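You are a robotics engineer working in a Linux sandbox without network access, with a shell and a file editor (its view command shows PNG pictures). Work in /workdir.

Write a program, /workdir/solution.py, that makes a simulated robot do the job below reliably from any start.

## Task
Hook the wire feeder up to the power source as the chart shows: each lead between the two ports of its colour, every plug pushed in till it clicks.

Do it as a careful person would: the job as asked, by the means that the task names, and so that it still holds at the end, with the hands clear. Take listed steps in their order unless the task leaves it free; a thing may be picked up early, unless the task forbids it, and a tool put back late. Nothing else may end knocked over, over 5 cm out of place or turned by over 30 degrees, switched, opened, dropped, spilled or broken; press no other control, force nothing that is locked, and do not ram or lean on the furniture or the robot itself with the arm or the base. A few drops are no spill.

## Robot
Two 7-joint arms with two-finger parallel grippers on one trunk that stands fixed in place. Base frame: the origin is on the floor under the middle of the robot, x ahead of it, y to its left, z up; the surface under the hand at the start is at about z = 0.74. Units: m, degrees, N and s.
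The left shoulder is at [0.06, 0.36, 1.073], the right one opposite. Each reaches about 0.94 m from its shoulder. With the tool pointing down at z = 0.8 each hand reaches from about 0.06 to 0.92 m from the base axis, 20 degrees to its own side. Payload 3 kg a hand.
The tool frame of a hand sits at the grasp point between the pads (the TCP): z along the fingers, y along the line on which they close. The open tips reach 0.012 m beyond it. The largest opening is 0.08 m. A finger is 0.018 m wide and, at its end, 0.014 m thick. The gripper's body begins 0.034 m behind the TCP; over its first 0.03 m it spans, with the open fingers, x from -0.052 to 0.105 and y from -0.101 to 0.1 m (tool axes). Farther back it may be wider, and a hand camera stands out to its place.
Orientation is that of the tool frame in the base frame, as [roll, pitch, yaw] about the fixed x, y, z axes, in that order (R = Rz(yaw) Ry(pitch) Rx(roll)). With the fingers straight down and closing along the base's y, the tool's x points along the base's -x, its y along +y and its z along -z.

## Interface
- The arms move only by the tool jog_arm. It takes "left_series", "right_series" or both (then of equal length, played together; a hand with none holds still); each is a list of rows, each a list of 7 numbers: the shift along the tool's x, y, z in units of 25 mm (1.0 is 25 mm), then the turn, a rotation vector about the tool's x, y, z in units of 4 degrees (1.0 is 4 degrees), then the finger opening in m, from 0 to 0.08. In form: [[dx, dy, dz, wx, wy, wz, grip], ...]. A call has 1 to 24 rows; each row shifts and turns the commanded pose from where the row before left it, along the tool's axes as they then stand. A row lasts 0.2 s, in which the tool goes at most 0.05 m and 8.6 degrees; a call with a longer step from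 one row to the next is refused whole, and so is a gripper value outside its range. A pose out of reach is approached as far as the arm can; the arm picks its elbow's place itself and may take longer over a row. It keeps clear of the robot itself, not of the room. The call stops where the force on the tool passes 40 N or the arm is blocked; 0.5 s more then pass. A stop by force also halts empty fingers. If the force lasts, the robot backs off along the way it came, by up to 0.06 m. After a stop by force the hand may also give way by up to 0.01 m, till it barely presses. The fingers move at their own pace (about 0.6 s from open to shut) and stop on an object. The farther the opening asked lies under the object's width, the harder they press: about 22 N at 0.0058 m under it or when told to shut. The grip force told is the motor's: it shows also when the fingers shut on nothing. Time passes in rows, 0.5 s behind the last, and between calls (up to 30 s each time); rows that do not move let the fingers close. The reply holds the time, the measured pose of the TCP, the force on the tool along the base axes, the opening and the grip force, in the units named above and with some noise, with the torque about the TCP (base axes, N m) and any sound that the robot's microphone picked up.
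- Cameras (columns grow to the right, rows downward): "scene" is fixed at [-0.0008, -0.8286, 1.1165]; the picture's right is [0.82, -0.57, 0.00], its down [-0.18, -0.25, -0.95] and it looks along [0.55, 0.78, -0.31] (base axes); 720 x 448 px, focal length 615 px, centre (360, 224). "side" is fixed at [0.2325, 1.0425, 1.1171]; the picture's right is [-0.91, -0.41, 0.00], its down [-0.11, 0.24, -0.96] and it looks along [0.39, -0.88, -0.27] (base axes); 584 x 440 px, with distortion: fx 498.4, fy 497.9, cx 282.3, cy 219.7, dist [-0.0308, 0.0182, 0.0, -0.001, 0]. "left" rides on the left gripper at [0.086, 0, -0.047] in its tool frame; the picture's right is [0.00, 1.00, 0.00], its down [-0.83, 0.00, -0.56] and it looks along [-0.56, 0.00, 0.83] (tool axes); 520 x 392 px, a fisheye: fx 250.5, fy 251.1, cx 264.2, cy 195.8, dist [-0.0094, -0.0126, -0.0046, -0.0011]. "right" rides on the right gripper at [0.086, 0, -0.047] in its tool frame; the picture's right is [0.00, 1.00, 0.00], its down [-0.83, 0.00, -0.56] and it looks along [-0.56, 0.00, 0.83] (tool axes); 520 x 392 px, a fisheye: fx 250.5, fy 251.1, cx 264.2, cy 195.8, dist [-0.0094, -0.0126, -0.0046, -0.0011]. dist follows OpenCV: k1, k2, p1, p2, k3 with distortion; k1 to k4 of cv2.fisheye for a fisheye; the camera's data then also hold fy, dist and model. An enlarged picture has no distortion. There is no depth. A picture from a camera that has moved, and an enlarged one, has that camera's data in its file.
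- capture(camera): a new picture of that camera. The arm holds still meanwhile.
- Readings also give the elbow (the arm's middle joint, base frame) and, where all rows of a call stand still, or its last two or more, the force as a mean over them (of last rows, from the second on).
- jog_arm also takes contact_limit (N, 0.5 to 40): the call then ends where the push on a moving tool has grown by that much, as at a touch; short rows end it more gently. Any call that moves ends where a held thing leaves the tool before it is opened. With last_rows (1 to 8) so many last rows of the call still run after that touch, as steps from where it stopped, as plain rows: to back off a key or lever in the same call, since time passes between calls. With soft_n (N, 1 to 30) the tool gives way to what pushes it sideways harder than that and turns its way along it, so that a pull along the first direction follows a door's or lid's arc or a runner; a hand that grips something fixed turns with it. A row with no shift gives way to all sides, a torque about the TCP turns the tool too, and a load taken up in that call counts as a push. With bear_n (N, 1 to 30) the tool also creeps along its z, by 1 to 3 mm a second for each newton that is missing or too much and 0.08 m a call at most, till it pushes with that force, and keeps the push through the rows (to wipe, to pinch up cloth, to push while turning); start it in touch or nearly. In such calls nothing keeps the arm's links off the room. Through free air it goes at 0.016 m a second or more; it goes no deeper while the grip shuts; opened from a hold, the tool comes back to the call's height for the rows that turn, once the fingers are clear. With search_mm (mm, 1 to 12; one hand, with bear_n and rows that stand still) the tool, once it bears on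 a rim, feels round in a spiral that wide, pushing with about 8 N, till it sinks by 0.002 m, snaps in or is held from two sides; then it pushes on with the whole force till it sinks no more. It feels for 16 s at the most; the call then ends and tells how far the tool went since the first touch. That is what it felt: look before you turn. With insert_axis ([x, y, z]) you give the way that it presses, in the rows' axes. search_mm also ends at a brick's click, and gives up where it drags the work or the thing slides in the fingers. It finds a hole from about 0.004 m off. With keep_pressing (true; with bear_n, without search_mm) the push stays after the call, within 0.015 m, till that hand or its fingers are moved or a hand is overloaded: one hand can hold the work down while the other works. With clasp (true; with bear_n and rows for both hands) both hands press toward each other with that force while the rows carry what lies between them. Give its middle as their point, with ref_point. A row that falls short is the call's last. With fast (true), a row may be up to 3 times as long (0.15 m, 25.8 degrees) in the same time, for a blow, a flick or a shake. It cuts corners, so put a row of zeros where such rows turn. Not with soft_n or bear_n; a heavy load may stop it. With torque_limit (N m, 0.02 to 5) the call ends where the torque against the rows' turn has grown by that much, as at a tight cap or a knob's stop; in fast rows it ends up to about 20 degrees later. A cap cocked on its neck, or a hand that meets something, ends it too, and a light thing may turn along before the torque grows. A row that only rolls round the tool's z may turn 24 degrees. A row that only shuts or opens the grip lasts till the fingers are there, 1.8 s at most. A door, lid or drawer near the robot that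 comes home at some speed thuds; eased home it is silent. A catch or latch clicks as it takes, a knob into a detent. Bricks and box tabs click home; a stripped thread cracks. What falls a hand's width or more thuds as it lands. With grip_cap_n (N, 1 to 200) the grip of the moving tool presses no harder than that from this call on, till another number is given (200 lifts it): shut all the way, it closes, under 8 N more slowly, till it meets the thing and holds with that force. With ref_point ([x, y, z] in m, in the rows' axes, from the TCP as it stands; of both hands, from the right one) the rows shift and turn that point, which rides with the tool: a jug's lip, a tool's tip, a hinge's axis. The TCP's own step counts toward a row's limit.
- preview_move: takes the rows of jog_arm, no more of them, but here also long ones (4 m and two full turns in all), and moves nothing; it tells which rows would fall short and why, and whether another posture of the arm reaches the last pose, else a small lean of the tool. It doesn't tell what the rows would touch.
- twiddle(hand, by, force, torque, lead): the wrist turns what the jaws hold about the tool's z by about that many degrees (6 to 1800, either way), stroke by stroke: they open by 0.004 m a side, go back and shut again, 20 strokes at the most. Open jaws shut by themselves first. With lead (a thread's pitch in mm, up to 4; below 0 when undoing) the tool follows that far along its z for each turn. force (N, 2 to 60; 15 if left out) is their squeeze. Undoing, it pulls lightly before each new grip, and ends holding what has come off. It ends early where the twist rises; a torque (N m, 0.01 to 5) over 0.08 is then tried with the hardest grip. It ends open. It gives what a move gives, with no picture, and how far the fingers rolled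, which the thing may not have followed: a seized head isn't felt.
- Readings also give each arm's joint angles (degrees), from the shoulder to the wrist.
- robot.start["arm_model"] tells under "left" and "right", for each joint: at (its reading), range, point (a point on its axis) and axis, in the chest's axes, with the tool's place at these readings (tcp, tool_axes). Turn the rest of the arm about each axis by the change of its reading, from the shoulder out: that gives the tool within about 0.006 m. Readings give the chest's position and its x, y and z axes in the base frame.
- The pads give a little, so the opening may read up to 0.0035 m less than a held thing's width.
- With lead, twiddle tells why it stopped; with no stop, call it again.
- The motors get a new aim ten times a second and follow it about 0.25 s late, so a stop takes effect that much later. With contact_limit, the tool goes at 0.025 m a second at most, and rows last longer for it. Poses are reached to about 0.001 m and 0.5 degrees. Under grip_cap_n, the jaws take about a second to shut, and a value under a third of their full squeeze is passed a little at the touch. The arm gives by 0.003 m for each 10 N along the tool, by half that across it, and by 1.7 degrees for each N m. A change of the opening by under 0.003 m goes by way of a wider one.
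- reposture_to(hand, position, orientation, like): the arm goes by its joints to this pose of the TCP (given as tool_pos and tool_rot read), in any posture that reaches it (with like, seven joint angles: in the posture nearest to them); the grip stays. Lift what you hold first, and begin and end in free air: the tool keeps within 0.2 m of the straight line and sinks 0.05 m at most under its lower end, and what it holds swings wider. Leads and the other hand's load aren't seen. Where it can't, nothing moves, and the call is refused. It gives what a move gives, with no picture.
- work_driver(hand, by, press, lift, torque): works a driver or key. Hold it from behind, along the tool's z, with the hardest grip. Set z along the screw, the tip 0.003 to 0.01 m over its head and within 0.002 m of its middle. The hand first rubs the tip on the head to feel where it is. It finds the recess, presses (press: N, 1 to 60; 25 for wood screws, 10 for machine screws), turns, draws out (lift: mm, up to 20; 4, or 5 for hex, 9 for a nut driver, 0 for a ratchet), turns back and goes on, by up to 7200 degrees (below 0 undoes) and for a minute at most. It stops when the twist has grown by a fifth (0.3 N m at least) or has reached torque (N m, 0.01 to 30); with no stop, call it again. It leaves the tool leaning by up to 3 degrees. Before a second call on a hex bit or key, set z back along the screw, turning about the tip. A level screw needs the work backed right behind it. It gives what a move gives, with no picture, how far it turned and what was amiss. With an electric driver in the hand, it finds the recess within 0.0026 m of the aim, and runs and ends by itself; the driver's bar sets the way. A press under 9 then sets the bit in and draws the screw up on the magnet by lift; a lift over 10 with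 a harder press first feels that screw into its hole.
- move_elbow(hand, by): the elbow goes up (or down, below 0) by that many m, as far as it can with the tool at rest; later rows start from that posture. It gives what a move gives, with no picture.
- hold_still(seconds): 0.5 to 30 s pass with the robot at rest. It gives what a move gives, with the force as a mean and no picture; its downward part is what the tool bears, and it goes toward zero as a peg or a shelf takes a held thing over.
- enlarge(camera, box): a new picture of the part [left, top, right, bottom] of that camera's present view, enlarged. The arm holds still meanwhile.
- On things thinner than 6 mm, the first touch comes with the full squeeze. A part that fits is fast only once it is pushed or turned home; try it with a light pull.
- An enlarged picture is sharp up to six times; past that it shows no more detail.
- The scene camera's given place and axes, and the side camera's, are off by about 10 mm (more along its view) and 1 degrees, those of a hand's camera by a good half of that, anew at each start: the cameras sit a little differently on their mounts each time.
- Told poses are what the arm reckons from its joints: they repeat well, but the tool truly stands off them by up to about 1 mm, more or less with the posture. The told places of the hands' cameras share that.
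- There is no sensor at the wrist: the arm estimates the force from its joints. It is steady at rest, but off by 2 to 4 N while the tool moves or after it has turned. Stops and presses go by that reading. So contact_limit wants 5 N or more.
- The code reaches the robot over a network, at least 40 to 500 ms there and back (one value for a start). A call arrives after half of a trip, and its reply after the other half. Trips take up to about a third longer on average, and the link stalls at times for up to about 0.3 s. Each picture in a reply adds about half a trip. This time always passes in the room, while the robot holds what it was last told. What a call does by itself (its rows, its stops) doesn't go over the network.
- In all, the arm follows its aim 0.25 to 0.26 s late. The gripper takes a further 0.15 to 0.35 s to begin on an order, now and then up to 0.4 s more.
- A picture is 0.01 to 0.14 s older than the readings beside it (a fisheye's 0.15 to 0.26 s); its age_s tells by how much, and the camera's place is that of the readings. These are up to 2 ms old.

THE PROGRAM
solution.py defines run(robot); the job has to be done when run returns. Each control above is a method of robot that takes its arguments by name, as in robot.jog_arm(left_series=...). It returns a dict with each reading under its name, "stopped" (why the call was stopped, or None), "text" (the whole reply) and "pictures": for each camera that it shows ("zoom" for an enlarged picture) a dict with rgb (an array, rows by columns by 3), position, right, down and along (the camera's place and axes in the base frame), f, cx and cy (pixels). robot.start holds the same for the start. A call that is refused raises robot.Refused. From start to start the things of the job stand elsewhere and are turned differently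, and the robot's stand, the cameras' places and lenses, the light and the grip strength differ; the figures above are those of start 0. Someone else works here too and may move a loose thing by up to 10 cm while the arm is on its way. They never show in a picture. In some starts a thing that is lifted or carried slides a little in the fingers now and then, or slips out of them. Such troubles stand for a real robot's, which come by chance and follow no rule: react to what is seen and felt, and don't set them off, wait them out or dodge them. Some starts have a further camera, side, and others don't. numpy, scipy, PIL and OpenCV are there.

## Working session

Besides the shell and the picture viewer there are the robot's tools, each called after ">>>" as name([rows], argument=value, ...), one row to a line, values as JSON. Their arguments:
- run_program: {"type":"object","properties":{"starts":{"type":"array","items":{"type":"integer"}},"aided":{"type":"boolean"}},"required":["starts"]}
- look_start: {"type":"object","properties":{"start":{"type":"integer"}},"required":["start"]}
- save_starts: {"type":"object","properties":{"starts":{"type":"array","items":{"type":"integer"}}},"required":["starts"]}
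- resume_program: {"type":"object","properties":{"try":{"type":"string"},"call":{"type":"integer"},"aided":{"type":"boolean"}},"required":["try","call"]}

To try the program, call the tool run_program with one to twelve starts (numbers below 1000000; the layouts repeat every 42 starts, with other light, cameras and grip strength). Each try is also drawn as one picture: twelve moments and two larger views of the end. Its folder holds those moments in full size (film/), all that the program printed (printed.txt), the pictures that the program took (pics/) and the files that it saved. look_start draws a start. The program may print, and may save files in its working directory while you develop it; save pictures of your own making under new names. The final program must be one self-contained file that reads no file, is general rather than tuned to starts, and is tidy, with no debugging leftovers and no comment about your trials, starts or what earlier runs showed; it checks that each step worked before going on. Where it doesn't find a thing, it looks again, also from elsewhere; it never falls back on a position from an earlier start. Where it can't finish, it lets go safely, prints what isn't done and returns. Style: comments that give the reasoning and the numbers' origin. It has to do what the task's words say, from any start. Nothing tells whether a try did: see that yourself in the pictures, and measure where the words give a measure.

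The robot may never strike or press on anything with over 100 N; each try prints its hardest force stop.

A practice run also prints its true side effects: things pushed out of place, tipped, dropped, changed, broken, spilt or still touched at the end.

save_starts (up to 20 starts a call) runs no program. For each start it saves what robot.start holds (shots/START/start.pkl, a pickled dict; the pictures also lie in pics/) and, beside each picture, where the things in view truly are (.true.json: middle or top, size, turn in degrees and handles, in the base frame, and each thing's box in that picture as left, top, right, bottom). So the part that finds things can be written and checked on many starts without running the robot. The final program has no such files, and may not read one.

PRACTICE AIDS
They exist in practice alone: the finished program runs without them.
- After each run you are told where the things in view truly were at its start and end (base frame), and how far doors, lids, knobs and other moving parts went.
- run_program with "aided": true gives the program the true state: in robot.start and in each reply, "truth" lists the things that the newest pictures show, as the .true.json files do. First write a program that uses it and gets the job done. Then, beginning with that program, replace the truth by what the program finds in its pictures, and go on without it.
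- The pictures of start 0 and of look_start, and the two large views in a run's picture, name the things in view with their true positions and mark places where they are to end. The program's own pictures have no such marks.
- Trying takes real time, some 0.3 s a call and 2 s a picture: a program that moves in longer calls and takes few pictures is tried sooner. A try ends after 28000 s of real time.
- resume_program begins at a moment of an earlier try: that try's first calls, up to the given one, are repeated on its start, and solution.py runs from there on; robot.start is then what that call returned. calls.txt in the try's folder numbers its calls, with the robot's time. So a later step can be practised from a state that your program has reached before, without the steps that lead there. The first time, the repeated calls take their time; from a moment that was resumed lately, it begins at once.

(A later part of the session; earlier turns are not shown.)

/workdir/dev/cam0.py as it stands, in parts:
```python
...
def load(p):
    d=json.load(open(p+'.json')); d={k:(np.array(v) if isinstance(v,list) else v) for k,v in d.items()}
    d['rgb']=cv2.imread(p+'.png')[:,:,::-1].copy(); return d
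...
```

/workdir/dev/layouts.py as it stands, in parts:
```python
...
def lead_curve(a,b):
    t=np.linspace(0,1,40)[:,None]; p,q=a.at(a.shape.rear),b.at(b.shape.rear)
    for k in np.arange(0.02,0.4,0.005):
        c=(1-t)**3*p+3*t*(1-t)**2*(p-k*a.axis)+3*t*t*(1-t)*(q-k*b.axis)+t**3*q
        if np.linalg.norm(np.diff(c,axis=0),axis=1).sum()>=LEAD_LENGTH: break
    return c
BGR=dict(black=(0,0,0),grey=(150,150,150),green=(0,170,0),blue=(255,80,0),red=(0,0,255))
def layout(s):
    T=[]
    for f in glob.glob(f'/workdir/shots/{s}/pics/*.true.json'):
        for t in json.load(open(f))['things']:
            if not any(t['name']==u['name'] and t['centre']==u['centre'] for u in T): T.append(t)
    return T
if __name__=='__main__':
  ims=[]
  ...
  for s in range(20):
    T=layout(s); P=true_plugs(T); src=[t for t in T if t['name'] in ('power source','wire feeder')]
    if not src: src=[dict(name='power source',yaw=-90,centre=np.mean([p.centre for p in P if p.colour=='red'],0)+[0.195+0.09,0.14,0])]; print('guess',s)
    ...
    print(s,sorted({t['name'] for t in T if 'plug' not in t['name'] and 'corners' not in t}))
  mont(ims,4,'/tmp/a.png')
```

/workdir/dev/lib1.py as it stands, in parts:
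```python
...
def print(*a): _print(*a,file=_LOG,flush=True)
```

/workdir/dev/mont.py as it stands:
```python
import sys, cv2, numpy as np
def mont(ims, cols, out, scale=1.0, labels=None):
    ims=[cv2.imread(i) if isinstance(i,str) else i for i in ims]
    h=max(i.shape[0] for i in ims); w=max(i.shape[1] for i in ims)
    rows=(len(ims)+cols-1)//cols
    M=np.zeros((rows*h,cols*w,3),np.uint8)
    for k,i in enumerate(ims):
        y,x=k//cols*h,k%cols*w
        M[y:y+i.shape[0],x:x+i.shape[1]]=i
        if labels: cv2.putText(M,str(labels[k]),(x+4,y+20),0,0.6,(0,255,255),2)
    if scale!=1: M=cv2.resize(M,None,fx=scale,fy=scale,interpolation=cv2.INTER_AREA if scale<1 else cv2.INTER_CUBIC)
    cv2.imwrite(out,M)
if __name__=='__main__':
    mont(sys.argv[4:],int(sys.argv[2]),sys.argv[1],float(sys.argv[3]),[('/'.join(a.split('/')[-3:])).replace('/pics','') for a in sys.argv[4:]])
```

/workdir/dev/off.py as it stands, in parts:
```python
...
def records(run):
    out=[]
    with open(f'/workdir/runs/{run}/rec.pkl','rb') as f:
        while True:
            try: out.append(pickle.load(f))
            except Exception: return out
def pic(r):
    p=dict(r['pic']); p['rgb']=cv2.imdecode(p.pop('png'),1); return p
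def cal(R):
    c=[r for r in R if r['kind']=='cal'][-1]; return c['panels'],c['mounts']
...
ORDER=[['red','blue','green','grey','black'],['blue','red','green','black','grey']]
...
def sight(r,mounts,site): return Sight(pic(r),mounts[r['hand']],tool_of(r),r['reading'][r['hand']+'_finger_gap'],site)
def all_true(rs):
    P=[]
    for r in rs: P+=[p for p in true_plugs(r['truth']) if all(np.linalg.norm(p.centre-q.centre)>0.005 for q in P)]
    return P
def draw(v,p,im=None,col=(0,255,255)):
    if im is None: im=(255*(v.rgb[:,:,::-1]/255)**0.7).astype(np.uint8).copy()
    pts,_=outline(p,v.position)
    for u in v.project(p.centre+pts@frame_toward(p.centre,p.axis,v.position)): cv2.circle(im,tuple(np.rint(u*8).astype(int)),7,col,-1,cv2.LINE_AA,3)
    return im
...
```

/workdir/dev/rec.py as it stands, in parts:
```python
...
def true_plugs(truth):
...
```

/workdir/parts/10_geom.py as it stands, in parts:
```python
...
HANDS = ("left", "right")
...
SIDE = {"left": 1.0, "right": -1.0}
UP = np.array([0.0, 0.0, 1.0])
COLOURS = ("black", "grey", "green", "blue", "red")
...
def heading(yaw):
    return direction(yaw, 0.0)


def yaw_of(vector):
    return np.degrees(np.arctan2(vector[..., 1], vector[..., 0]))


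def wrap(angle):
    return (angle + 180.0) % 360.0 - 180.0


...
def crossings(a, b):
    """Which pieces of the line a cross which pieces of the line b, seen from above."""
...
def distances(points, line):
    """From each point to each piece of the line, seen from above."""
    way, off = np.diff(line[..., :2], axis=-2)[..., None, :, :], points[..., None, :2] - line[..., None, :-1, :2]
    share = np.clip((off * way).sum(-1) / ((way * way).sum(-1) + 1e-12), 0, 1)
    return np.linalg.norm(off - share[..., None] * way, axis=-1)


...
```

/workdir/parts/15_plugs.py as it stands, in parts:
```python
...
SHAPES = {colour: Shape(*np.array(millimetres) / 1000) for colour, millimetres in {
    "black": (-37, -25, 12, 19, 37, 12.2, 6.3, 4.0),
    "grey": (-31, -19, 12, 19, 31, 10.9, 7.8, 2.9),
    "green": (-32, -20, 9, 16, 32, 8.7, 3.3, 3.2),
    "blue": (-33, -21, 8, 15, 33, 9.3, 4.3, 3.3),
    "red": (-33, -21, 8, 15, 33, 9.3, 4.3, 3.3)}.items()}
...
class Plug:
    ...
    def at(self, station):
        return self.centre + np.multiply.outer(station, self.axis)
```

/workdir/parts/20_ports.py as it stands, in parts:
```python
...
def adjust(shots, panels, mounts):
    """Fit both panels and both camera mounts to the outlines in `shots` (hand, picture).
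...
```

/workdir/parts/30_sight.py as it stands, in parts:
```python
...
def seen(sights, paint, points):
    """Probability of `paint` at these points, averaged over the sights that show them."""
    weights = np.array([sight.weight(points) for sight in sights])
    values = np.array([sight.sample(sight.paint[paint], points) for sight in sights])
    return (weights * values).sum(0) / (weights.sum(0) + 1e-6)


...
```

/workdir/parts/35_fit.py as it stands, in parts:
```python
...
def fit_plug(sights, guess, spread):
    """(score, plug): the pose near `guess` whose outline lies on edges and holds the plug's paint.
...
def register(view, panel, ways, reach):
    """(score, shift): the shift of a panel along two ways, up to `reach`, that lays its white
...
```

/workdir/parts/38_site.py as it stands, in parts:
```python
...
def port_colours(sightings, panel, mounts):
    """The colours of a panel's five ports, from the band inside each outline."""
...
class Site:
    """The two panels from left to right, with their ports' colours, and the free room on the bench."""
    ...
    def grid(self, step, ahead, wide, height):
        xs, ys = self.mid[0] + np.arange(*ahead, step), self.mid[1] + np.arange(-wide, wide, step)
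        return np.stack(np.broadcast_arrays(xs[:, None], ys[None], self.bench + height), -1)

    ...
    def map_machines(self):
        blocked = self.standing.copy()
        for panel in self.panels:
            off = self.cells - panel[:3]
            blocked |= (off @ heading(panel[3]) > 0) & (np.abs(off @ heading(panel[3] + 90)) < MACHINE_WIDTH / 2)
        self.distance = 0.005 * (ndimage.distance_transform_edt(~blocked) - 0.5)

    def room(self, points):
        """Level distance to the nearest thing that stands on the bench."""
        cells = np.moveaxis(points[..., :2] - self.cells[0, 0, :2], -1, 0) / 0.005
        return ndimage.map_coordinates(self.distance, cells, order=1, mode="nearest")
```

```bash
cd /workdir; cat > parts/40_plan.py <<'E'


# ---------------------------------------------------------------- planning
#
# A lead that is plugged in arches over the bench in front of the ports, where other plugs lie,
# and the hand is 0.2 m wide. So the order matters, and some plugs must first be put elsewhere.
# Costs are rough odds of trouble; from HOPELESS on, a move is expected to fail.

HOPELESS = 3.0
SHIFT_COST = 0.6    # of putting a plug down somewhere else
REACH = 0.775       # level, from the shoulder, with the fingers down on the bench
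WRIST = (-150, 108)  # yaw of a hand toward its own side
MAX_CHORD = 0.385   # pulled wider than this, a lead drags its other plug along
GRIP_STATION = -0.008  # far enough back for the fingers to clear the panel
# The underside of the gripper's body: ahead of the TCP and to its left.
BODY = np.array([*product((-0.028, 0.028), np.linspace(-0.1, 0.1, 11)), (0.05, 0), (-0.105, 0)])

# Grip the lead at `point` of its line, counted from that end (1 is the plug's middle), with the
# hand turned by `flip`. Put it down at `target`, turned by `turn`; with no target, plug it in.
Move = namedtuple("Move", "colour end hand point flip target turn")


def span(hand, points):
    return np.linalg.norm(points[..., :2] - [0.06, 0.36 * SIDE[hand]], axis=-1)


def ramp(value, width):
    return np.clip(0.5 + value / (2 * width), 0, 1)


def around(points, yaws, offsets):
    """The offsets (ahead, left) from each of the points, turned by its yaw."""
    return points[..., None, :] + offsets @ np.stack([heading(yaws), heading(yaws + 90)], -2)


def bend(line, point, targets, turns, fixed):
    """Where a lead comes to lie when line[point] is carried to each target and turned (degrees):
    its bends change no more than they must. The far plug may swivel unless it is `fixed`."""
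    flat, goals, steps = line[:, :2] @ [1, 1j], targets[:, :2] @ [1, 1j], 12
    pieces, far = np.tile(np.diff(flat), (len(goals), 1)), np.full(len(goals), flat[-2])
    joints = np.tril(np.ones((len(flat) - 1,) * 2))[:, point + 1:-1]
    joints *= np.linspace(1, SOFT, joints.shape[1])  # the bench's friction stiffens the far part
    limit = MAX_CHORD - np.abs(pieces[0, 1:point]).sum()
    for share in np.linspace(0, 1, steps + 1)[1:]:
        held = flat[point] + share * (goals - flat[point])
        pieces = pieces * np.exp(1j * np.radians(turns) / steps)[:, None]
        far = held + (far - held) * np.minimum(1, limit / np.abs(far - held))
        levers, miss = 1j * pieces[:, :-1] @ joints[:-1], far - held - pieces[:, point:-1].sum(1)
        jacobian = np.stack([levers.real, levers.imag, fixed * np.broadcast_to(joints[-1], levers.shape)], 1)
        miss = np.stack([miss.real, miss.imag, np.angle((flat[-1] - flat[-2]) / pieces[:, -1])], 1)
        forces = np.linalg.solve(jacobian @ jacobian.swapaxes(1, 2) + 1e-3 * np.eye(3), miss[..., None])
        pieces = pieces * np.exp(1j * (forces * jacobian).sum(1) @ joints.T)
    flat = np.insert(pieces.cumsum(1), 0, 0, axis=1)
    flat += (goals - flat[:, point])[:, None]
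    return np.stack([flat.real, flat.imag, np.broadcast_to(line[:, 2], flat.shape)], -1)
SOFT=0.6


class Lie:
    """How a lead lies, seen or foreseen to within `doubt`, and which of its ends are `loose`."""

    def __init__(self, colour, line, loose, doubt):
        self.colour, self.line, self.loose, self.doubt = colour, line, loose, doubt
        self.radii = np.full(len(line) - 1, SHAPES[colour].lead_radius)
        self.radii[[0, 1, -2, -1]] = SHAPES[colour].radius
        self.homing = {}

    def from_end(self, end):
        return self.line[::1 - 2 * end]

    def to_port(self, site, end):
        if end not in self.homing:
            home = site.home(self.colour, end)
            self.homing[end] = Carry(site, self, end, 1, home.centre[None], np.array([home.yaw]), True)
        return self.homing[end]

    def to_bench(self, site, end):
        """Carries of the plug to places on the bench, and tugs at its cable away from the machines."""
        line, outward = self.from_end(end), 1 - 2 * end
        spots = site.grid(0.035, (site.edge + 0.06 - site.mid[0], -0.12), 0.6, self.radii[0]).reshape(-1, 3)
        spots = spots[np.abs(np.linalg.norm(spots - line[1], axis=1) - 0.24) < 0.2]
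        chords = spots - line[-2]
        splay = np.interp(np.linalg.norm(chords, axis=1), [0.12, MAX_CHORD], [0, 50])  # as the lead lies by itself
        if len(spots):
            yield Carry(site, self, end, 1, spots, yaw_of(chords) + outward * (splay - 90), False)
        pulls = np.array(list(product((-0.05, -0.1, -0.15, -0.2), (-0.08, -0.04, 0, 0.04, 0.08), [0])))
        for point in (3, 4, 5, 6, 7):
            yaw = yaw_of(line[point - 1] - line[point + 1])
            yield Carry(site, self, end, point, line[point] + pulls, np.full(len(pulls), 0.5 * yaw), False)


class Carry:
    """One grip on a lead with several targets: what each would cost and how the lead would then lie."""

    def __init__(self, site, lie, end, point, targets, yaws, plugs_in):
        self.lie, self.end, self.point, self.targets, self.plugs_in = lie, end, point, targets, plugs_in
        self.known, self.outcomes = {}, {}
        line, fixed = lie.from_end(end), len(lie.loose) == 1
        yaw = yaw_of(line[point - 1] - line[point + 1])
        self.flip = 180 if abs(yaw) > WRIST[1] and not plugs_in else 0
        self.turns = np.clip(yaws - yaw, -70, 70) if self.flip else yaws - yaw
        lines = bend(line, point, targets, self.turns, fixed)
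        if plugs_in:  # the cable slopes down from its port by 7 mm a piece
            lines[..., 2] = np.maximum(lines[..., 2], site.mid[2] - 0.007 * np.maximum(np.arange(len(line)) - 2.5, 0))
        self.lines = lines[:, ::1 - 2 * end]
        self.path = np.stack(np.broadcast_arrays(line[point], site.clear(line[point]), site.clear(targets), targets), 1)

        # The hand where it grips, then at each target on the bench.
        yaws = np.append(yaw, [] if plugs_in else yaw + self.turns)
        places = np.vstack([line[point], targets])[:len(yaws)] + GRIP_STATION * heading(yaws)
        body = around(places, yaws + self.flip, BODY) + 0.034 * UP
        fingers = around(places, yaws, np.outer([-1, 1], [0, lie.radii[point] + 0.012])) - 0.007 * UP
        self.hand_points = np.concatenate([fingers, body], 1)
        eased = site.room(around(places[0], yaw + self.flip + np.array([0, -15, 15]), BODY)).min(1)
        self.cost = HOPELESS * ramp(0.006 - eased.max(), lie.doubt) + 0.4 * ramp(0.006 - eased[0], lie.doubt)

        wrists = wrap(yaw + self.flip) + np.outer([0, 1], self.turns)
        strain = np.array([[np.broadcast_to(span(hand, place) - REACH, len(targets))
                            + np.abs(SIDE[hand] * wrist - np.clip(SIDE[hand] * wrist, *WRIST))
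                            for place, wrist in zip((places[0], targets), wrists)] for hand in HANDS])
        self.hands, self.in_reach = strain.max(1).argmin(0), strain.max(1).min(0) < 0
        self.cost = self.cost + np.where(self.in_reach, 0, SHIFT_COST)  # one hand must pass it to the other
        if not plugs_in:
            chords = lines[:, 1] - (line[-2] if fixed else lines[:, -2])
            self.cost += HOPELESS * (ramp(0.04 - site.room(body[1:]).min(1), 0.02)
                                     + ramp(0.08 - (1 - 2 * end) * chords[:, 1], 0.03)
                                     + fixed * ramp(np.linalg.norm(chords, axis=1) - 0.36, 0.02)
                                     + ramp(site.edge + 0.03 - lines[:, 1, 0], 0.02)
                                     + ramp((lines[..., 0] < site.edge).mean(1) - 0.45, 0.25))

    def against(self, other):
        """For each target: the cost that the other lead adds if this one lies on top and if it lies
        beneath, whether the carry passes over the other, and whether the two cross afterward."""
        if other not in self.known:
            doubt = max(self.lie.doubt, other.doubt)
            tops = (other.line[1:, 2] + other.line[:-1, 2]) / 2 + other.radii
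            harm = np.minimum(0.5 * (np.maximum(tops - self.hand_points[..., 2:], 0) / 0.007) ** 2, HOPELESS)
            overlap = 0.01 + other.radii - distances(self.hand_points, other.line)
            cost = np.full(len(self.targets), (ramp(overlap[0], doubt) * harm[0]).max())
            if not self.plugs_in:
                landing = distances(self.lines[:, ::1 - 2 * self.end][:, :3], other.line) - other.radii
                cost += (ramp(overlap[1:], 0.015) * harm[1:]).max((1, 2)) + 0.3 * ramp(0.01 - landing.min((1, 2)), 0.01)
            passes = crossings(self.path, other.line).sum((1, 2))
            pinned = ramp(0.012 - distances(self.lie.from_end(self.end)[1:2], other.line).min(), doubt)
            # Carried over a lead that lies on it, a lead winds round that one.
            self.known[other] = (cost, cost + 2 * pinned + 0.5 * (passes > 0) + 0.5 * (passes % 2),
                                 passes > 0, crossings(self.lines, other.line).any((1, 2)))
        return self.known[other]

    def costs(self, lies, under):
        return self.cost + sum(self.against(other)[(self.lie.colour, other.colour) in under]
                               for other in lies if other is not self.lie)

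    def outcome(self, k, lies, under):
        """The lies and the (lower, upper) pairs of leads after the carry to target k."""
        if k not in self.outcomes:
            loose = tuple(end for end in self.lie.loose if end != self.end or not self.plugs_in)
            self.outcomes[k] = Lie(self.lie.colour, self.lines[k], loose, 0.02)
        colour = self.lie.colour
        after = {pair for pair in under if colour not in pair}
        for other in lies:
            if other is not self.lie and self.against(other)[3][k]:
                if (colour, other.colour) in under:
                    after.add((colour, other.colour))
                if (colour, other.colour) not in under or self.against(other)[2][k]:
                    after.add((other.colour, colour))
        return [self.outcomes[k] if lie is self.lie else lie for lie in lies], after

    def move(self, k):
        return Move(self.lie.colour, self.end, HANDS[self.hands[k]], self.point, self.flip,
                    None if self.plugs_in else self.targets[k], self.turns[k])


def cost_to_finish(site, lies, under, bound):
    """The cost of plugging in all loose ends in the best order, or `bound` if that is less."""
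    level = [(0.0, lies, under)]
    for _ in range(sum(len(lie.loose) for lie in lies)):
        best = {}
        for cost, lies, under in level:
            cost += 0.02 * sum(len(lie.loose) == 1 for lie in lies)  # other things equal, finish a lead
            for lie in lies:
                for end in lie.loose:
                    carry = lie.to_port(site, end)
                    total = cost + carry.costs(lies, under)[0]
                    key = frozenset((other.colour, e) for other in lies for e in other.loose) - {(lie.colour, end)}
                    if total < best.get(key, [bound])[0]:
                        best[key] = (total, carry, lies, under)
        level = [(total, *carry.outcome(0, lies, under)) for total, carry, lies, under in best.values()]
    return level[0][0] if level else bound


def choose_move(site, lies, under, surcharge):
    """The move that starts the cheapest way to finish; `surcharge(move)` is added to its cost."""
    firsts = []
    for lie in lies:
        for end in lie.loose:
            port = site.port(lie.colour, end)
            for carry in [lie.to_port(site, end), *lie.to_bench(site, end)]:
                costs = np.where(carry.in_reach, carry.costs(lies, under), np.inf)
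                costs += (costs >= HOPELESS) * HOPELESS + (not carry.plugs_in) * SHIFT_COST + 0.04 * carry.point
                onward = np.min([np.maximum(span(hand, carry.lines[:, 1 - 3 * end]) + 0.02, span(hand, port) - 0.02)
                                 for hand in HANDS], axis=0)
                ranks = costs + SHIFT_COST * (onward > REACH) + ramp(0.1 - site.room(carry.lines[:, 1 - 3 * end]), 0.05)
                for _ in range(5 if carry.point == 1 else 1):  # a few good targets, well apart
                    k = ranks.argmin()
                    if np.isfinite(ranks[k]):
                        firsts.append((costs[k] + surcharge(carry.move(k)), carry, k))
                        ranks[np.linalg.norm(carry.targets - carry.targets[k], axis=1) < 0.11] = np.inf
    best, chosen = np.inf, None
    for cost, carry, k in sorted(firsts, key=lambda first: first[0]):
        total = cost + cost_to_finish(site, *carry.outcome(k, lies, under), best - cost)
        if total < best - 1e-6:
            best, chosen = total, carry.move(k)
            choose_move.last = (cost, total, carry, k)  # DEV
    return chosen
E
python - <<'E'
import re
p='/workdir/parts/38_site.py'; s=open(p).read()
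s+='''
    def clear(self, points):
        """The points drawn back to where a raised hand can turn without touching the machines."""
        return np.minimum(points, [self.mid[0] - 0.1, np.inf, np.inf])
'''
open(p,'w').write(s)
E
cat > dev/t_bend.py <<'E'
from off import *
import off
rows=pickle.load(open('/tmp/moves.pkl','rb')); I=[0,1,*range(2,31,2),31,32]
for soft in (0.1,0.3,0.6,1.0,1.5):
    off.SOFT=soft; E=[[],[]];Y=[]
    for s,k,c,e,n,la,lb,pn in rows:
        la,lb=la[I],lb[I]
        p=bend(la,1,lb[1][None],np.array([yaw_of(lb[0]-lb[1])-yaw_of(la[0]-la[1])]),n==1)[0]
        E[n].append(np.linalg.norm((p-lb)[:,:2],axis=1).max()*1000)
        if n==0: Y.append(wrap(yaw_of(p[-1]-p[-2])-yaw_of(lb[-1]-lb[-2]))*(1-2*e))
    print(soft,[np.percentile(e,[50,90]).round() for e in E],np.round(Y))
E
cd dev; python t_bend.py
```

```text
0.1 [array([28., 60.]), array([27., 49.])] [ -3.  14.  26.  -1. -24.  17. -15.  -8. -37.   3.  16. -32.  22. -25.  26.   4.  -1. -10.  12. -26.]
0.3 [array([26., 57.]), array([18., 25.])] [ -6.   9.  21.  -3. -23.  11. -18.  -7. -35.  -3.  11. -30.  17. -25.  21.  -0.   1. -12.   7. -29.]
0.6 [array([25., 52.]), array([13., 18.])] [-11.   3.  13.  -7. -22.   4. -21.  -7. -32. -11.   5. -26.   9. -25.  13.  -6.   3. -15.  -1. -32.]
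1.0 [array([27., 50.]), array([13., 18.])] [-15.  -4.   4. -11. -21.  -3. -24.  -8. -28. -19.  -2. -22.   2. -25.   5. -11.   5. -18.  -8. -35.]
1.5 [array([32., 53.]), array([13., 21.])] [-19.  -9.  -6. -15. -20.  -9. -26.  -8. -22. -26.  -7. -16.  -5. -24.  -4. -16.   6. -19. -14. -38.]
```

```bash
cd /workdir; sed -i 's/np.linspace(1, SOFT,/np.linspace(1, 0.6,/; /^SOFT=0.6$/d' parts/40_plan.py
cat > dev/t_plan.py <<'E'
from layouts import *
def picture(site,lies,under,title):
    mid=site.mid
    im=np.full((150,300,3),255,np.uint8); px=lambda p:np.rint(np.stack([150-(p[...,1]-mid[1])*260,28-(p[...,0]-mid[0])*260],-1)).astype(np.int32)
    e=px(np.array([site.edge,0]))[1]; cv2.line(im,(0,e),(400,e),(200,200,200),1); cv2.rectangle(im,(0,0),(299,149),(0,0,0),1)
    for m in (0,1):
        for c in COLOURS: cv2.circle(im,tuple(px(site.port(c,m))),4,BGR[c],1)
    for l in sorted(lies,key=lambda l:-sum(p[0]==l.colour for p in under)):
        cv2.polylines(im,[px(l.line)],False,BGR[l.colour],2)
        for a in (l.line[:3],l.line[-3:]): cv2.polylines(im,[px(a)],False,BGR[l.colour],4)
    cv2.putText(im,title,(4,12),0,0.4,(0,0,0),1); return im
def start(s):
    T=layout(s); P=true_plugs(T); src=[t for t in T if t['name'] in ('power source','wire feeder')]
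    if not src: src=[dict(name='power source',yaw=-90,centre=np.mean([p.centre for p in P if p.colour=='red'],0)+[0.195+0.09,0.14,0])]
    src=src[0]; face=np.array(src['centre'])-0.195*heading(src['yaw']+90); mid=face-[0,0.14 if src['name']=='power source' else -0.14,0]
    site=Site([np.array([mid[0],mid[1]+0.14-0.28*m,0.785,0]) for m in (0,1)],ORDER); site.edge=mid[0]-0.345
    a=site.cells-site.mid; site.standing=(a[...,1]>0.42)&(a[...,0]>0.03); site.map_machines(); lies=[]
    for c in COLOURS:
        Q=sorted([p for p in P if p.colour==c],key=lambda p:-p.centre[1]); cv=lead_curve(*Q); d=np.r_[0,np.linalg.norm(np.diff(cv,axis=0),axis=1).cumsum()]
        cv=np.stack([np.interp(np.linspace(0,d[-1],15),d,cv[:,i]) for i in range(3)],1); cv[1:-1,2]=0.744
        lies.append(Lie(c,np.vstack([Q[0].at([0.033,0]),cv,Q[1].at([0,0.033])]),(0,1),0.004))
    rank=dict(grey=0,blue=0,red=1,green=1,black=2)
    return site,lies,{(a.colour,b.colour) for a in lies for b in lies if rank[a.colour]<rank[b.colour] and crossings(a.line,b.line).any()}
if __name__=='__main__':
  ims=[]
  for s in map(int,sys.argv[1:]):
    site,lies,under=start(s); n=Counter(); out=[]; t0=time.time(); ims.append(picture(site,lies,under,f'start {s}'))
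    while any(l.loose for l in lies) and len(out)<22:
        m=choose_move(site,lies,under,lambda m:0.3*n[m.colour,m.end]*(m.target is not None)); cost,total,carry,k=choose_move.last
        if not out: print(s,'%.0fs total %.1f'%(time.time()-t0,total),end=': ')
        n[m.colour,m.end]+=1; lies,under=carry.outcome(k,lies,under); lies=[Lie(l.colour,l.line,l.loose,0.004) for l in lies]
        out.append(f"{dict(black='K',grey='G',green='N',blue='U',red='R')[m.colour]}{m.end}"+('' if m.target is None else '~' if m.point==1 else f't{m.point}')+(f'({cost:.1f})' if cost>0.25 else ''))
        ims.append(picture(site,lies,under,out[-1]+m.hand))
    print(*out,flush=True)
    while len(ims)%6: ims.append(ims[0]*0)
  mont(ims[:48],6,'/tmp/a.png')
E
cd dev; (python t_plan.py 10 11 12 13 14 15 16 17 18 19 > /tmp/p2.txt 2>&1 &) ; timeout 560 python t_plan.py 0 1 2 3 4 5 6 7 8 9; sleep 5; cat /tmp/p2.txt
```

```text
0 5s total 2.8: G1~(0.6) R1 K1 R0(0.4) U0 U1 K0 N1 N0 G1 G0~(1.0) G0
1 5s total 3.8: N0t4(0.8) R1 G0 G1 R0 U0 K0~(0.6) U1~(0.7) U1 K0 K1 N1 N0
2 7s total 5.8: U0t6(1.2) G1~(0.6) K0~(0.6) R0 R1 K0 K1 G1 G0 N1 N0 U0 U1
3 5s total 5.0: G0~(0.6) N0t5(1.6) R0 R1 K1 K0~(0.6) U0 G1 U1 K0 G0 N1 N0
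4 7s total 7.6: R1~(0.6) U1t3(0.7) N0t3(0.8) K0 R0 K1 G1 G0 R1 N1 N0 U0 U1
5 5s total 2.0: G0~(1.7) R0 R1 U0 U1 K0 K1 G1 G0 N1 N0
6 7s total 5.7: G1~(0.6) N0~(0.9) R0 R1 K0 K1 G1 G0(0.9) N1 N0 U0~(1.0) U0~(2.0) U0 U1
7 7s total 8.7: G0~(0.6) U0~(0.6) N1t6(0.8) K0~(0.7) U1~(0.7) R0 U0 U1 R1 K0 K1 N1 N0 G1 G0
8 4s total 3.4: R1~(0.6) R0 G1 K1 G0 R1 K0 N1 N0~(0.6) N0 U0 U1~(0.8) U1
9 6s total 6.4: K0~(0.6) R0~(0.6) K1~(1.3) G0~(1.0) U0 R1 G1 R0 U1 G0 K0 K1 N1 N0
/workdir/parts/40_plan.py:47: RuntimeWarning: divide by zero encountered in divide
  far = held + (far - held) * np.minimum(1, limit / np.abs(far - held))
10 5s total 2.9: G0~(0.7) R0~(0.6) R0 R1 U0 U1~(0.8) U1 K0 K1 G1 G0 N1 N0
11 6s total 4.3: N0~(0.6) R1~(0.6) G0 R0 G1 R1 U0 K0~(0.6) U1~(0.8) U1 K0 K1 N1 N0
12 7s total 6.6: G0~(0.6) U1t4(0.8) N1~(0.6) R0 N0 R1 N1 K0 K1 G1 G0 U0 U1
13 7s total 7.6: U1t3(0.7) G1~(0.7) N1t6(0.8) N0~(0.6) R1 K1t5(0.9) K0 K1 R0 N1 N0 G1 G0 U0 U1
14 7s total 5.6: R1~(0.7) U1~(0.6) G0~(0.6) K0(0.3) K1 R0 G1 G0 N0 N1 R1 U0 U1~(0.9) U1
15 3s total 1.3: G1~(0.6) R0 R1 U0 U1 K0 K1 G1 G0~(0.6) G0 N1 N0
16 6s total 5.0: U0t5(0.8) G0~(1.6) K0 R1 K1 R0 G0 G1 N1 N0(0.4) U0 U1
17 5s total 2.4: G1~(0.6) R1~(0.6) K1 K0 R0 G1 G0 R1 N1 N0 U0 U1~(0.7) U1
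18 6s total 5.5: G1~(0.6) U1~(1.6) R0 R1 K0 N1 U0 N0 U1 K1 G1 G0
19 5s total 4.0: R1~(0.6) K0~(0.6) R0 G1 G0 N0 N1 R1 U0 U1 K0 K1/workdir/parts/40_plan.py:47: RuntimeWarning: divide by zero encountered in divide
  far = held + (far - held) * np.minimum(1, limit / np.abs(far - held))
```

```bash
cd /workdir; sed -i 's|np.minimum(1, limit / np.abs(far - held))|limit / np.maximum(np.abs(far - held), limit)|' parts/40_plan.py; cd dev; python t_plan.py 1 4 9 | cut -c1-50
```

```text
1 5s total 3.8: N0t4(0.8) R1 G0 G1 R0 U0 K0~(0.6) 
4 7s total 7.6: R1~(0.6) U1t3(0.7) N0t3(0.8) K0 R0
9 6s total 6.4: K0~(0.6) R0~(0.6) K1~(1.3) G0~(1.0
```

View /tmp/a.png

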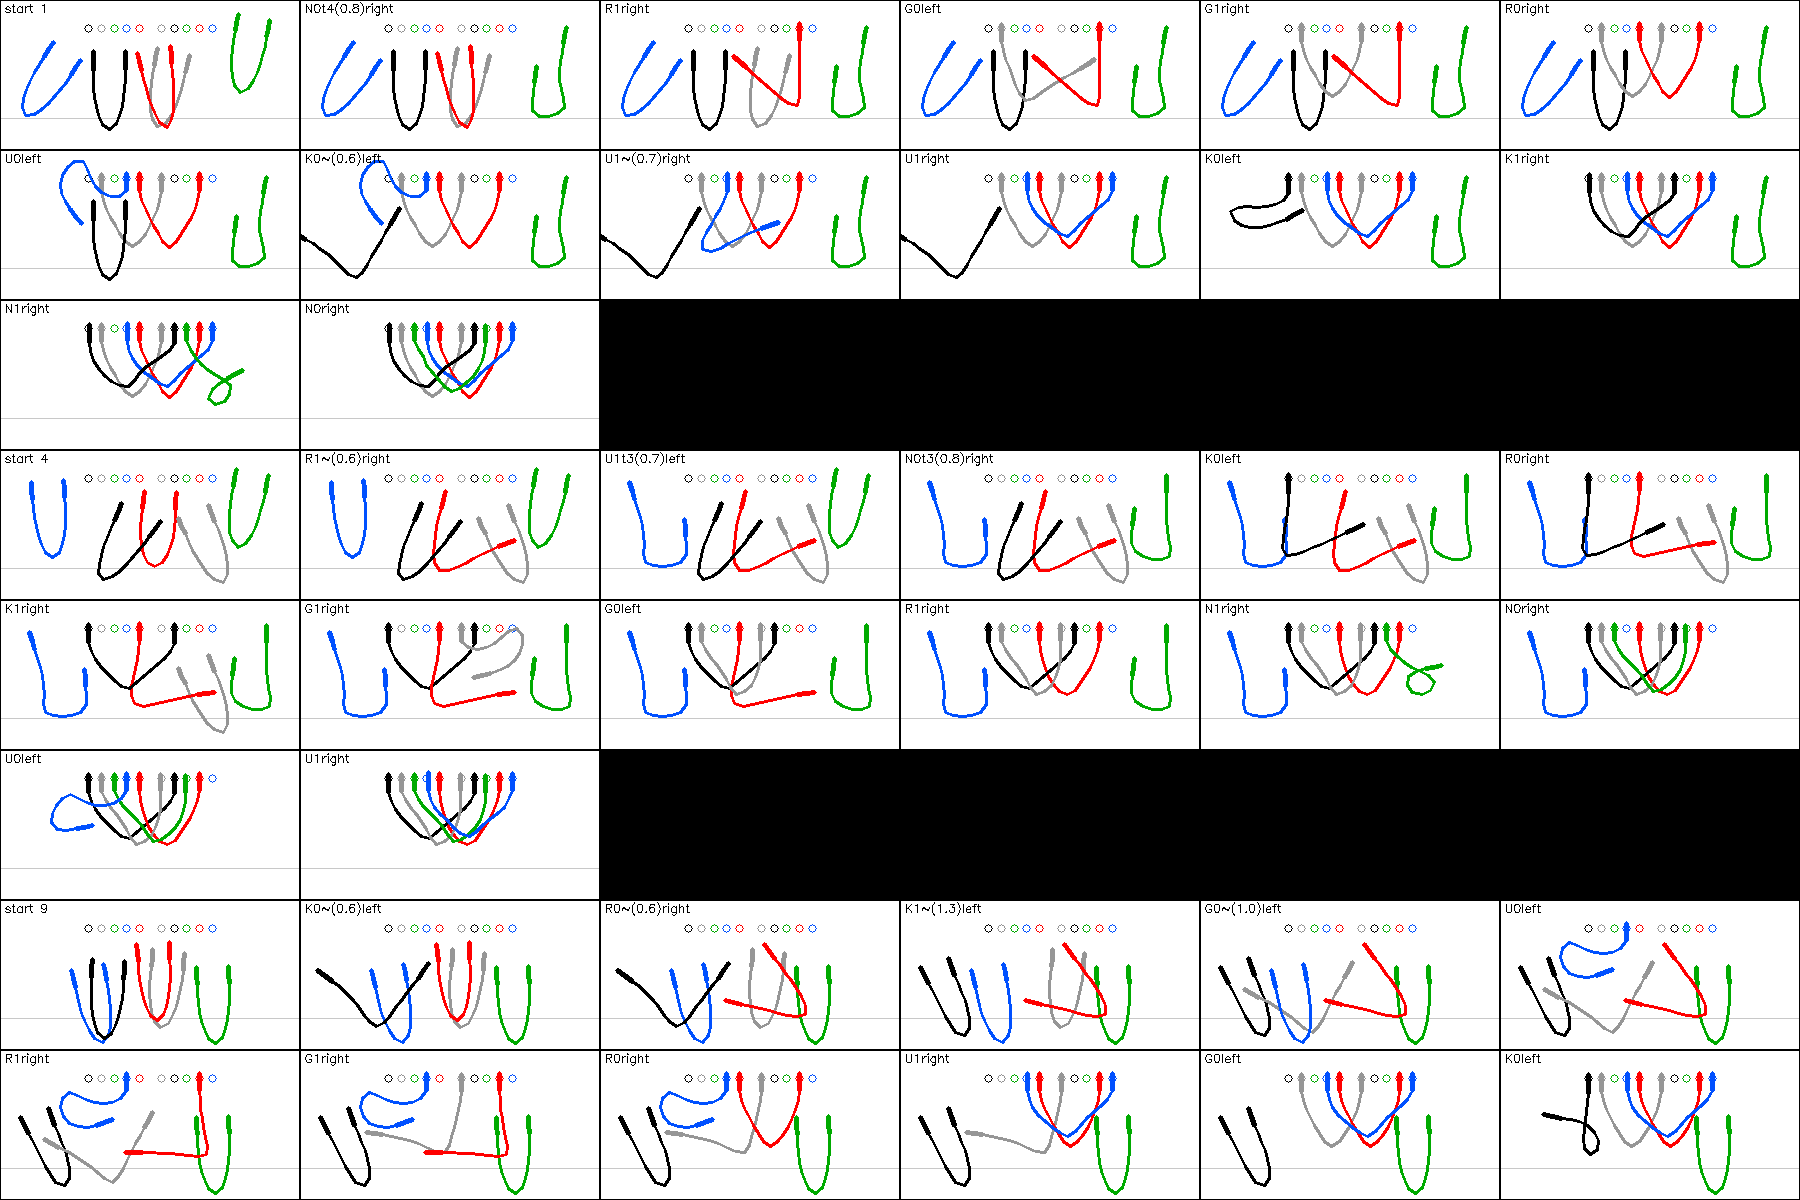

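```bash
cd /workdir; python - <<'E'
p='/workdir/parts/40_plan.py'; s=open(p).read()
old=s[s.index("        if not plugs_in:\n            chords"):s.index("                                     + fixed * ramp")]
new='''        chords = lines[:, 1] - (line[-2] if fixed else lines[:, -2])
        self.cost += HOPELESS * ramp(0.06 - (1 - 2 * end) * chords[:, 1], 0.04)  # crossed ends make a loop
        if not plugs_in:
            self.cost += HOPELESS * (ramp(0.04 - site.room(body[1:]).min(1), 0.02)
'''
s=s.replace(old,new); open(p,'w').write(s)
E
cd dev; (python t_plan.py 10 11 12 13 14 15 16 17 18 19 > /tmp/p2.txt 2>&1 &) ; timeout 560 python t_plan.py 1 4 7 0 2 3 5 6 8 9; cp /tmp/a.png /tmp/b.png; sleep 25; cat /tmp/p2.txt
```

```text
1 7s total 9.8: N0t4(0.8) N1~(0.6) U1~(0.9) K1~(0.7) R0~(0.6) G0 R1 U0(0.4) G1 R0 U1 K1 K0 N0 N1(0.6)
4 8s total 13.3: G0~(0.8) N1t7(0.9) U1t3(0.7) N0~(1.0) K1~(0.6) U0~(0.7) K0 R0 R1 K1 G1 U1 U0(1.3) G0(0.3) N1 N0
7 7s total 13.5: G0~(0.9) N0t3(0.7) N1~(0.6) K0~(0.7) U1~(1.1) K0~(0.9) R0 U0 U1 R1 G1 G0 K1 K0(0.5) N0 N1
0 6s total 7.5: G0~(0.8) R1~(1.6) U1~(1.0) U1~(2.1) K1 K0 R0 G1 N0 N1 R1 U0 G0 U1
2 7s total 9.4: U1~(0.9) G0~(1.3) N1~(0.7) R1 K0 K1 R0 G1 G0 N0 N1(0.4) U0 U1(1.0)
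3 7s total 12.8: G0~(1.0) N1t7(0.9) N1~(0.9) R0(0.4) R1t4(0.8) K1 K0 N0 N1 G1(2.4) U1~(1.8) R1 G0 U0 U1(0.8)
5 7s total 9.2: G0~(2.4) U0~(0.6) N1~(0.6) N0~(0.7) R0 R1 U1~(0.6) K0~(0.6) U0 U1 K0 K1 G1 G0 N0 N1(0.3)
6 7s total 12.1: G0~(1.2) N0~(0.8) U0~(1.7) R0~(0.6) R1 R0 N0~(1.1) K0 K1 N1 U1 U0(1.1) G1 N0 G0
8 6s total 7.7: G1~(0.7) N0~(0.9) R0~(0.7) K0 G0 R1 R0 K1(1.0) U1~(0.7) U0 U1 N1 N0 G1(0.3)
9 6s total 9.3: U1~(2.2) G1~(1.1) R0~(0.8) K0~(0.6) G0 R0 U0 U1 R1 N0~(0.7) N1 N0 K0 K1 G1(0.4)
10 7s total 9.2: G0~(0.9) N1~(1.0) U1t4(1.1) R0~(0.7) R1 R0 K0 K1 G1 G0(0.3) U1~(1.6) N0 N1 U0 U1
11 7s total 8.0: R1~(0.6) U1~(0.9) N0~(0.7) R0~(0.8) K0 G0 K1 G1 U0 R0 N1(0.4) U1 N0 R1
12 7s total 12.9: G0~(1.0) N0~(0.8) U1~(1.1) K0~(1.7) R0(0.6) U0(1.5) U1 R1 G1 G0 K1 K0(0.5) N1 N0
13 7s total 13.6: U1t3(0.7) N1~(0.6) N1t5(1.1) G0~(0.6) R1~(0.6) G1~(0.7) K0~(0.6) U1~(0.9) K1 R0 G1 U0 G0 K0 N0 N1 R1 U1
14 7s total 10.1: U1~(0.6) G0~(0.6) K0~(0.6) R0 R1 K0 U1~(1.3) N0 U0 K1 G1 G0 N1(1.3) U1
15 6s total 7.0: R1~(0.6) U1~(0.6) G0~(0.8) K0 R0 K1 G1 G0 N0 N1 R1 U0(1.5) U1
16 7s total 11.0: U0t5(0.8) N1~(0.6) G0~(1.6) K0 R1 K1 R0 G0 G1 N0 U1~(1.9) N1 U0 U1(0.3)
17 7s total 8.1: G0~(1.0) N1~(1.2) K0~(0.6) R0 R1 G0~(1.0) K0 K1 U1~(0.8) G1 G0 U0 U1 N0 N1
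18 7s total 11.6: G0~(1.1) N0~(1.2) U0~(0.6) K1~(0.7) R1 R0 G1 U1 U0 G0 K0~(0.6) K0 K1 N1 N0
19 6s total 7.7: G1~(1.4) U1~(1.6) R0~(0.6) K0 G0 N0(1.0) N1 R0(0.4) U0 U1 R1 K1 G1(0.3)
```

```bash
cd /workdir; cat > dev/t_final.py <<'E'
from off import *
ims=[]
for s in range(8):
    R=records(f'008_start{s}'); panels,mounts=cal(R); site=Site(panels,ORDER)
    shots=[(r['hand'],pic(r)) for r in R if r.get('tag')=='']
    _,_,sg=adjust(shots,panels,mounts); print(s,len(sg),[port_colours([x for x in sg if x[2]==m],panels[m],mounts)==ORDER[m] for m in (0,1)])
    F=[r for r in R if r.get('tag')=='final']; P=all_true(F)
    for m in (0,1):
        r=F[2*m+1]; v=sight(r,mounts,site); sc,sh=register(v,panels[m],np.array([heading(panels[m][3]),heading(panels[m][3]+90)]),0.012); v.position=v.position-sh; im=None
        print('   reg %.1f'%sc,(sh[:2]*1000).round(1),end=' ')
        for c in COLOURS:
            h=site.home(c,m); t=[p for p in P if p.colour==c and np.linalg.norm(p.centre-h.centre)<0.015]
            score,p=fit_plug([v],h,[0.004,0.0005,0.0005,1,1]); im=draw(v,p,im)
            print(f"{c[:4]}{'+' if t else '-'} {score:.2f} {seen([v],c,p.at(np.linspace(-0.028,0.006,8))).mean():.1f} {(p.centre-h.centre)@h.axis*1000:.1f}",end=' | ')
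        print(); ims.append(im)
mont(ims[:6],2,'/tmp/a.png')
E
cd dev; python t_final.py
```

```text
0 74 [True, True]
   reg 3.0 [0.6 0. ] blac+ 0.49 1.0 0.3 | grey+ 0.61 1.0 -1.6 | gree+ 0.73 1.0 -1.0 | blue- 0.42 0.2 9.1 | red- 0.42 0.1 7.0 | 
   reg 3.2 [0.4 0.2] blac+ 0.58 1.0 -0.8 | grey+ 0.59 1.0 -2.7 | gree+ 0.74 1.0 -0.8 | blue+ 0.76 1.0 -0.5 | red- 0.41 0.1 12.0 | 
1 57 [True, True]
   reg 3.9 [0.4 0.4] blac+ 0.55 1.0 -0.3 | grey+ 0.63 1.0 -0.3 | gree- 0.40 0.2 9.1 | blue- 0.42 0.2 9.1 | red- 0.41 0.1 7.6 | 
   reg 3.1 [0.2 0.2] blac- 0.41 0.4 -0.3 | grey+ 0.58 1.0 -1.7 | gree+ 0.74 1.0 -0.8 | blue+ 0.78 1.0 -0.3 | red- 0.42 0.1 12.7 | 
2 54 [True, True]
   reg 3.1 [0.2 0.2] blac+ 0.54 0.8 -1.0 | grey+ 0.62 1.0 -0.9 | gree- 0.41 0.2 13.4 | blue+ 0.77 1.0 -0.5 | red- 0.41 0.1 13.6 | 
   reg 3.5 [1.  0.3] blac+ 0.56 1.0 -1.2 | grey+ 0.60 1.0 -2.2 | gree+ 0.73 1.0 -0.7 | blue- 0.48 0.2 13.4 | red+ 0.76 1.0 -0.4 | 
3 67 [True, True]
   reg 3.2 [0.6 0.2] blac+ 0.57 0.9 -0.5 | grey+ 0.64 1.0 -1.4 | gree- 0.41 0.2 20.0 | blue- 0.41 0.2 13.8 | red- 0.39 0.1 12.5 | 
   reg 2.3 [ 0.4 -0. ] blac+ 0.56 0.9 -1.7 | grey- 0.33 0.0 -1.4 | gree+ 0.72 1.0 -0.6 | blue+ 0.76 1.0 -0.7 | red- 0.44 0.1 7.1 | 
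4 54 [True, True]
   reg 3.9 [0.6 0.2] blac- 0.41 0.3 5.3 | grey- 0.37 0.0 9.8 | gree- 0.41 0.2 9.2 | blue- 0.44 0.2 8.0 | red- 0.46 0.1 6.7 | 
   reg 1.4 [ -2. -13.] blac- 0.44 0.6 5.1 | grey- 0.34 0.0 1.5 | gree- 0.39 0.3 20.0 | blue- 0.33 0.1 9.9 | red- 0.38 0.1 0.2 | 
5 59 [True, True]
   reg 3.3 [ 0.2 -0.2] blac+ 0.56 0.8 -1.3 | grey+ 0.64 0.9 -2.9 | gree+ 0.74 1.0 -1.3 | blue- 0.44 0.2 13.5 | red- 0.44 0.1 12.8 | 
   reg 2.8 [ 0.6 -0. ] blac+ 0.59 0.8 -2.2 | grey- 0.33 0.0 -2.2 | gree+ 0.73 1.0 -0.5 | blue- 0.38 0.2 14.4 | red+ 0.75 1.0 -0.5 | 
6 59 [True, True]
   reg 3.8 [0.1 0.4] blac- 0.42 0.7 5.3 | grey- 0.35 0.1 3.1 | gree- 0.42 0.2 8.8 | blue- 0.45 0.0 5.6 | red+ 0.76 1.0 -1.0 | 
   reg 1.3 [-2. 13.] blac+ 0.61 1.0 0.2 | grey+ 0.61 1.0 3.1 | gree+ 0.69 1.0 -1.2 | blue- 0.43 0.2 2.0 | red- 0.41 0.1 12.7 | 
7 75 [True, True]
   reg 3.2 [0.6 0.4] blac+ 0.58 1.0 -0.6 | grey+ 0.63 1.0 -1.1 | gree- 0.43 0.3 17.5 | blue- 0.44 0.2 7.5 | red- 0.44 0.1 12.5 | 
   reg 2.8 [0.2 1.2] blac+ 0.55 0.9 -1.4 | grey+ 0.62 1.0 -1.4 | gree- 0.40 0.2 17.9 | blue+ 0.76 1.0 0.0 | red+ 0.74 1.0 -0.8 | 
```

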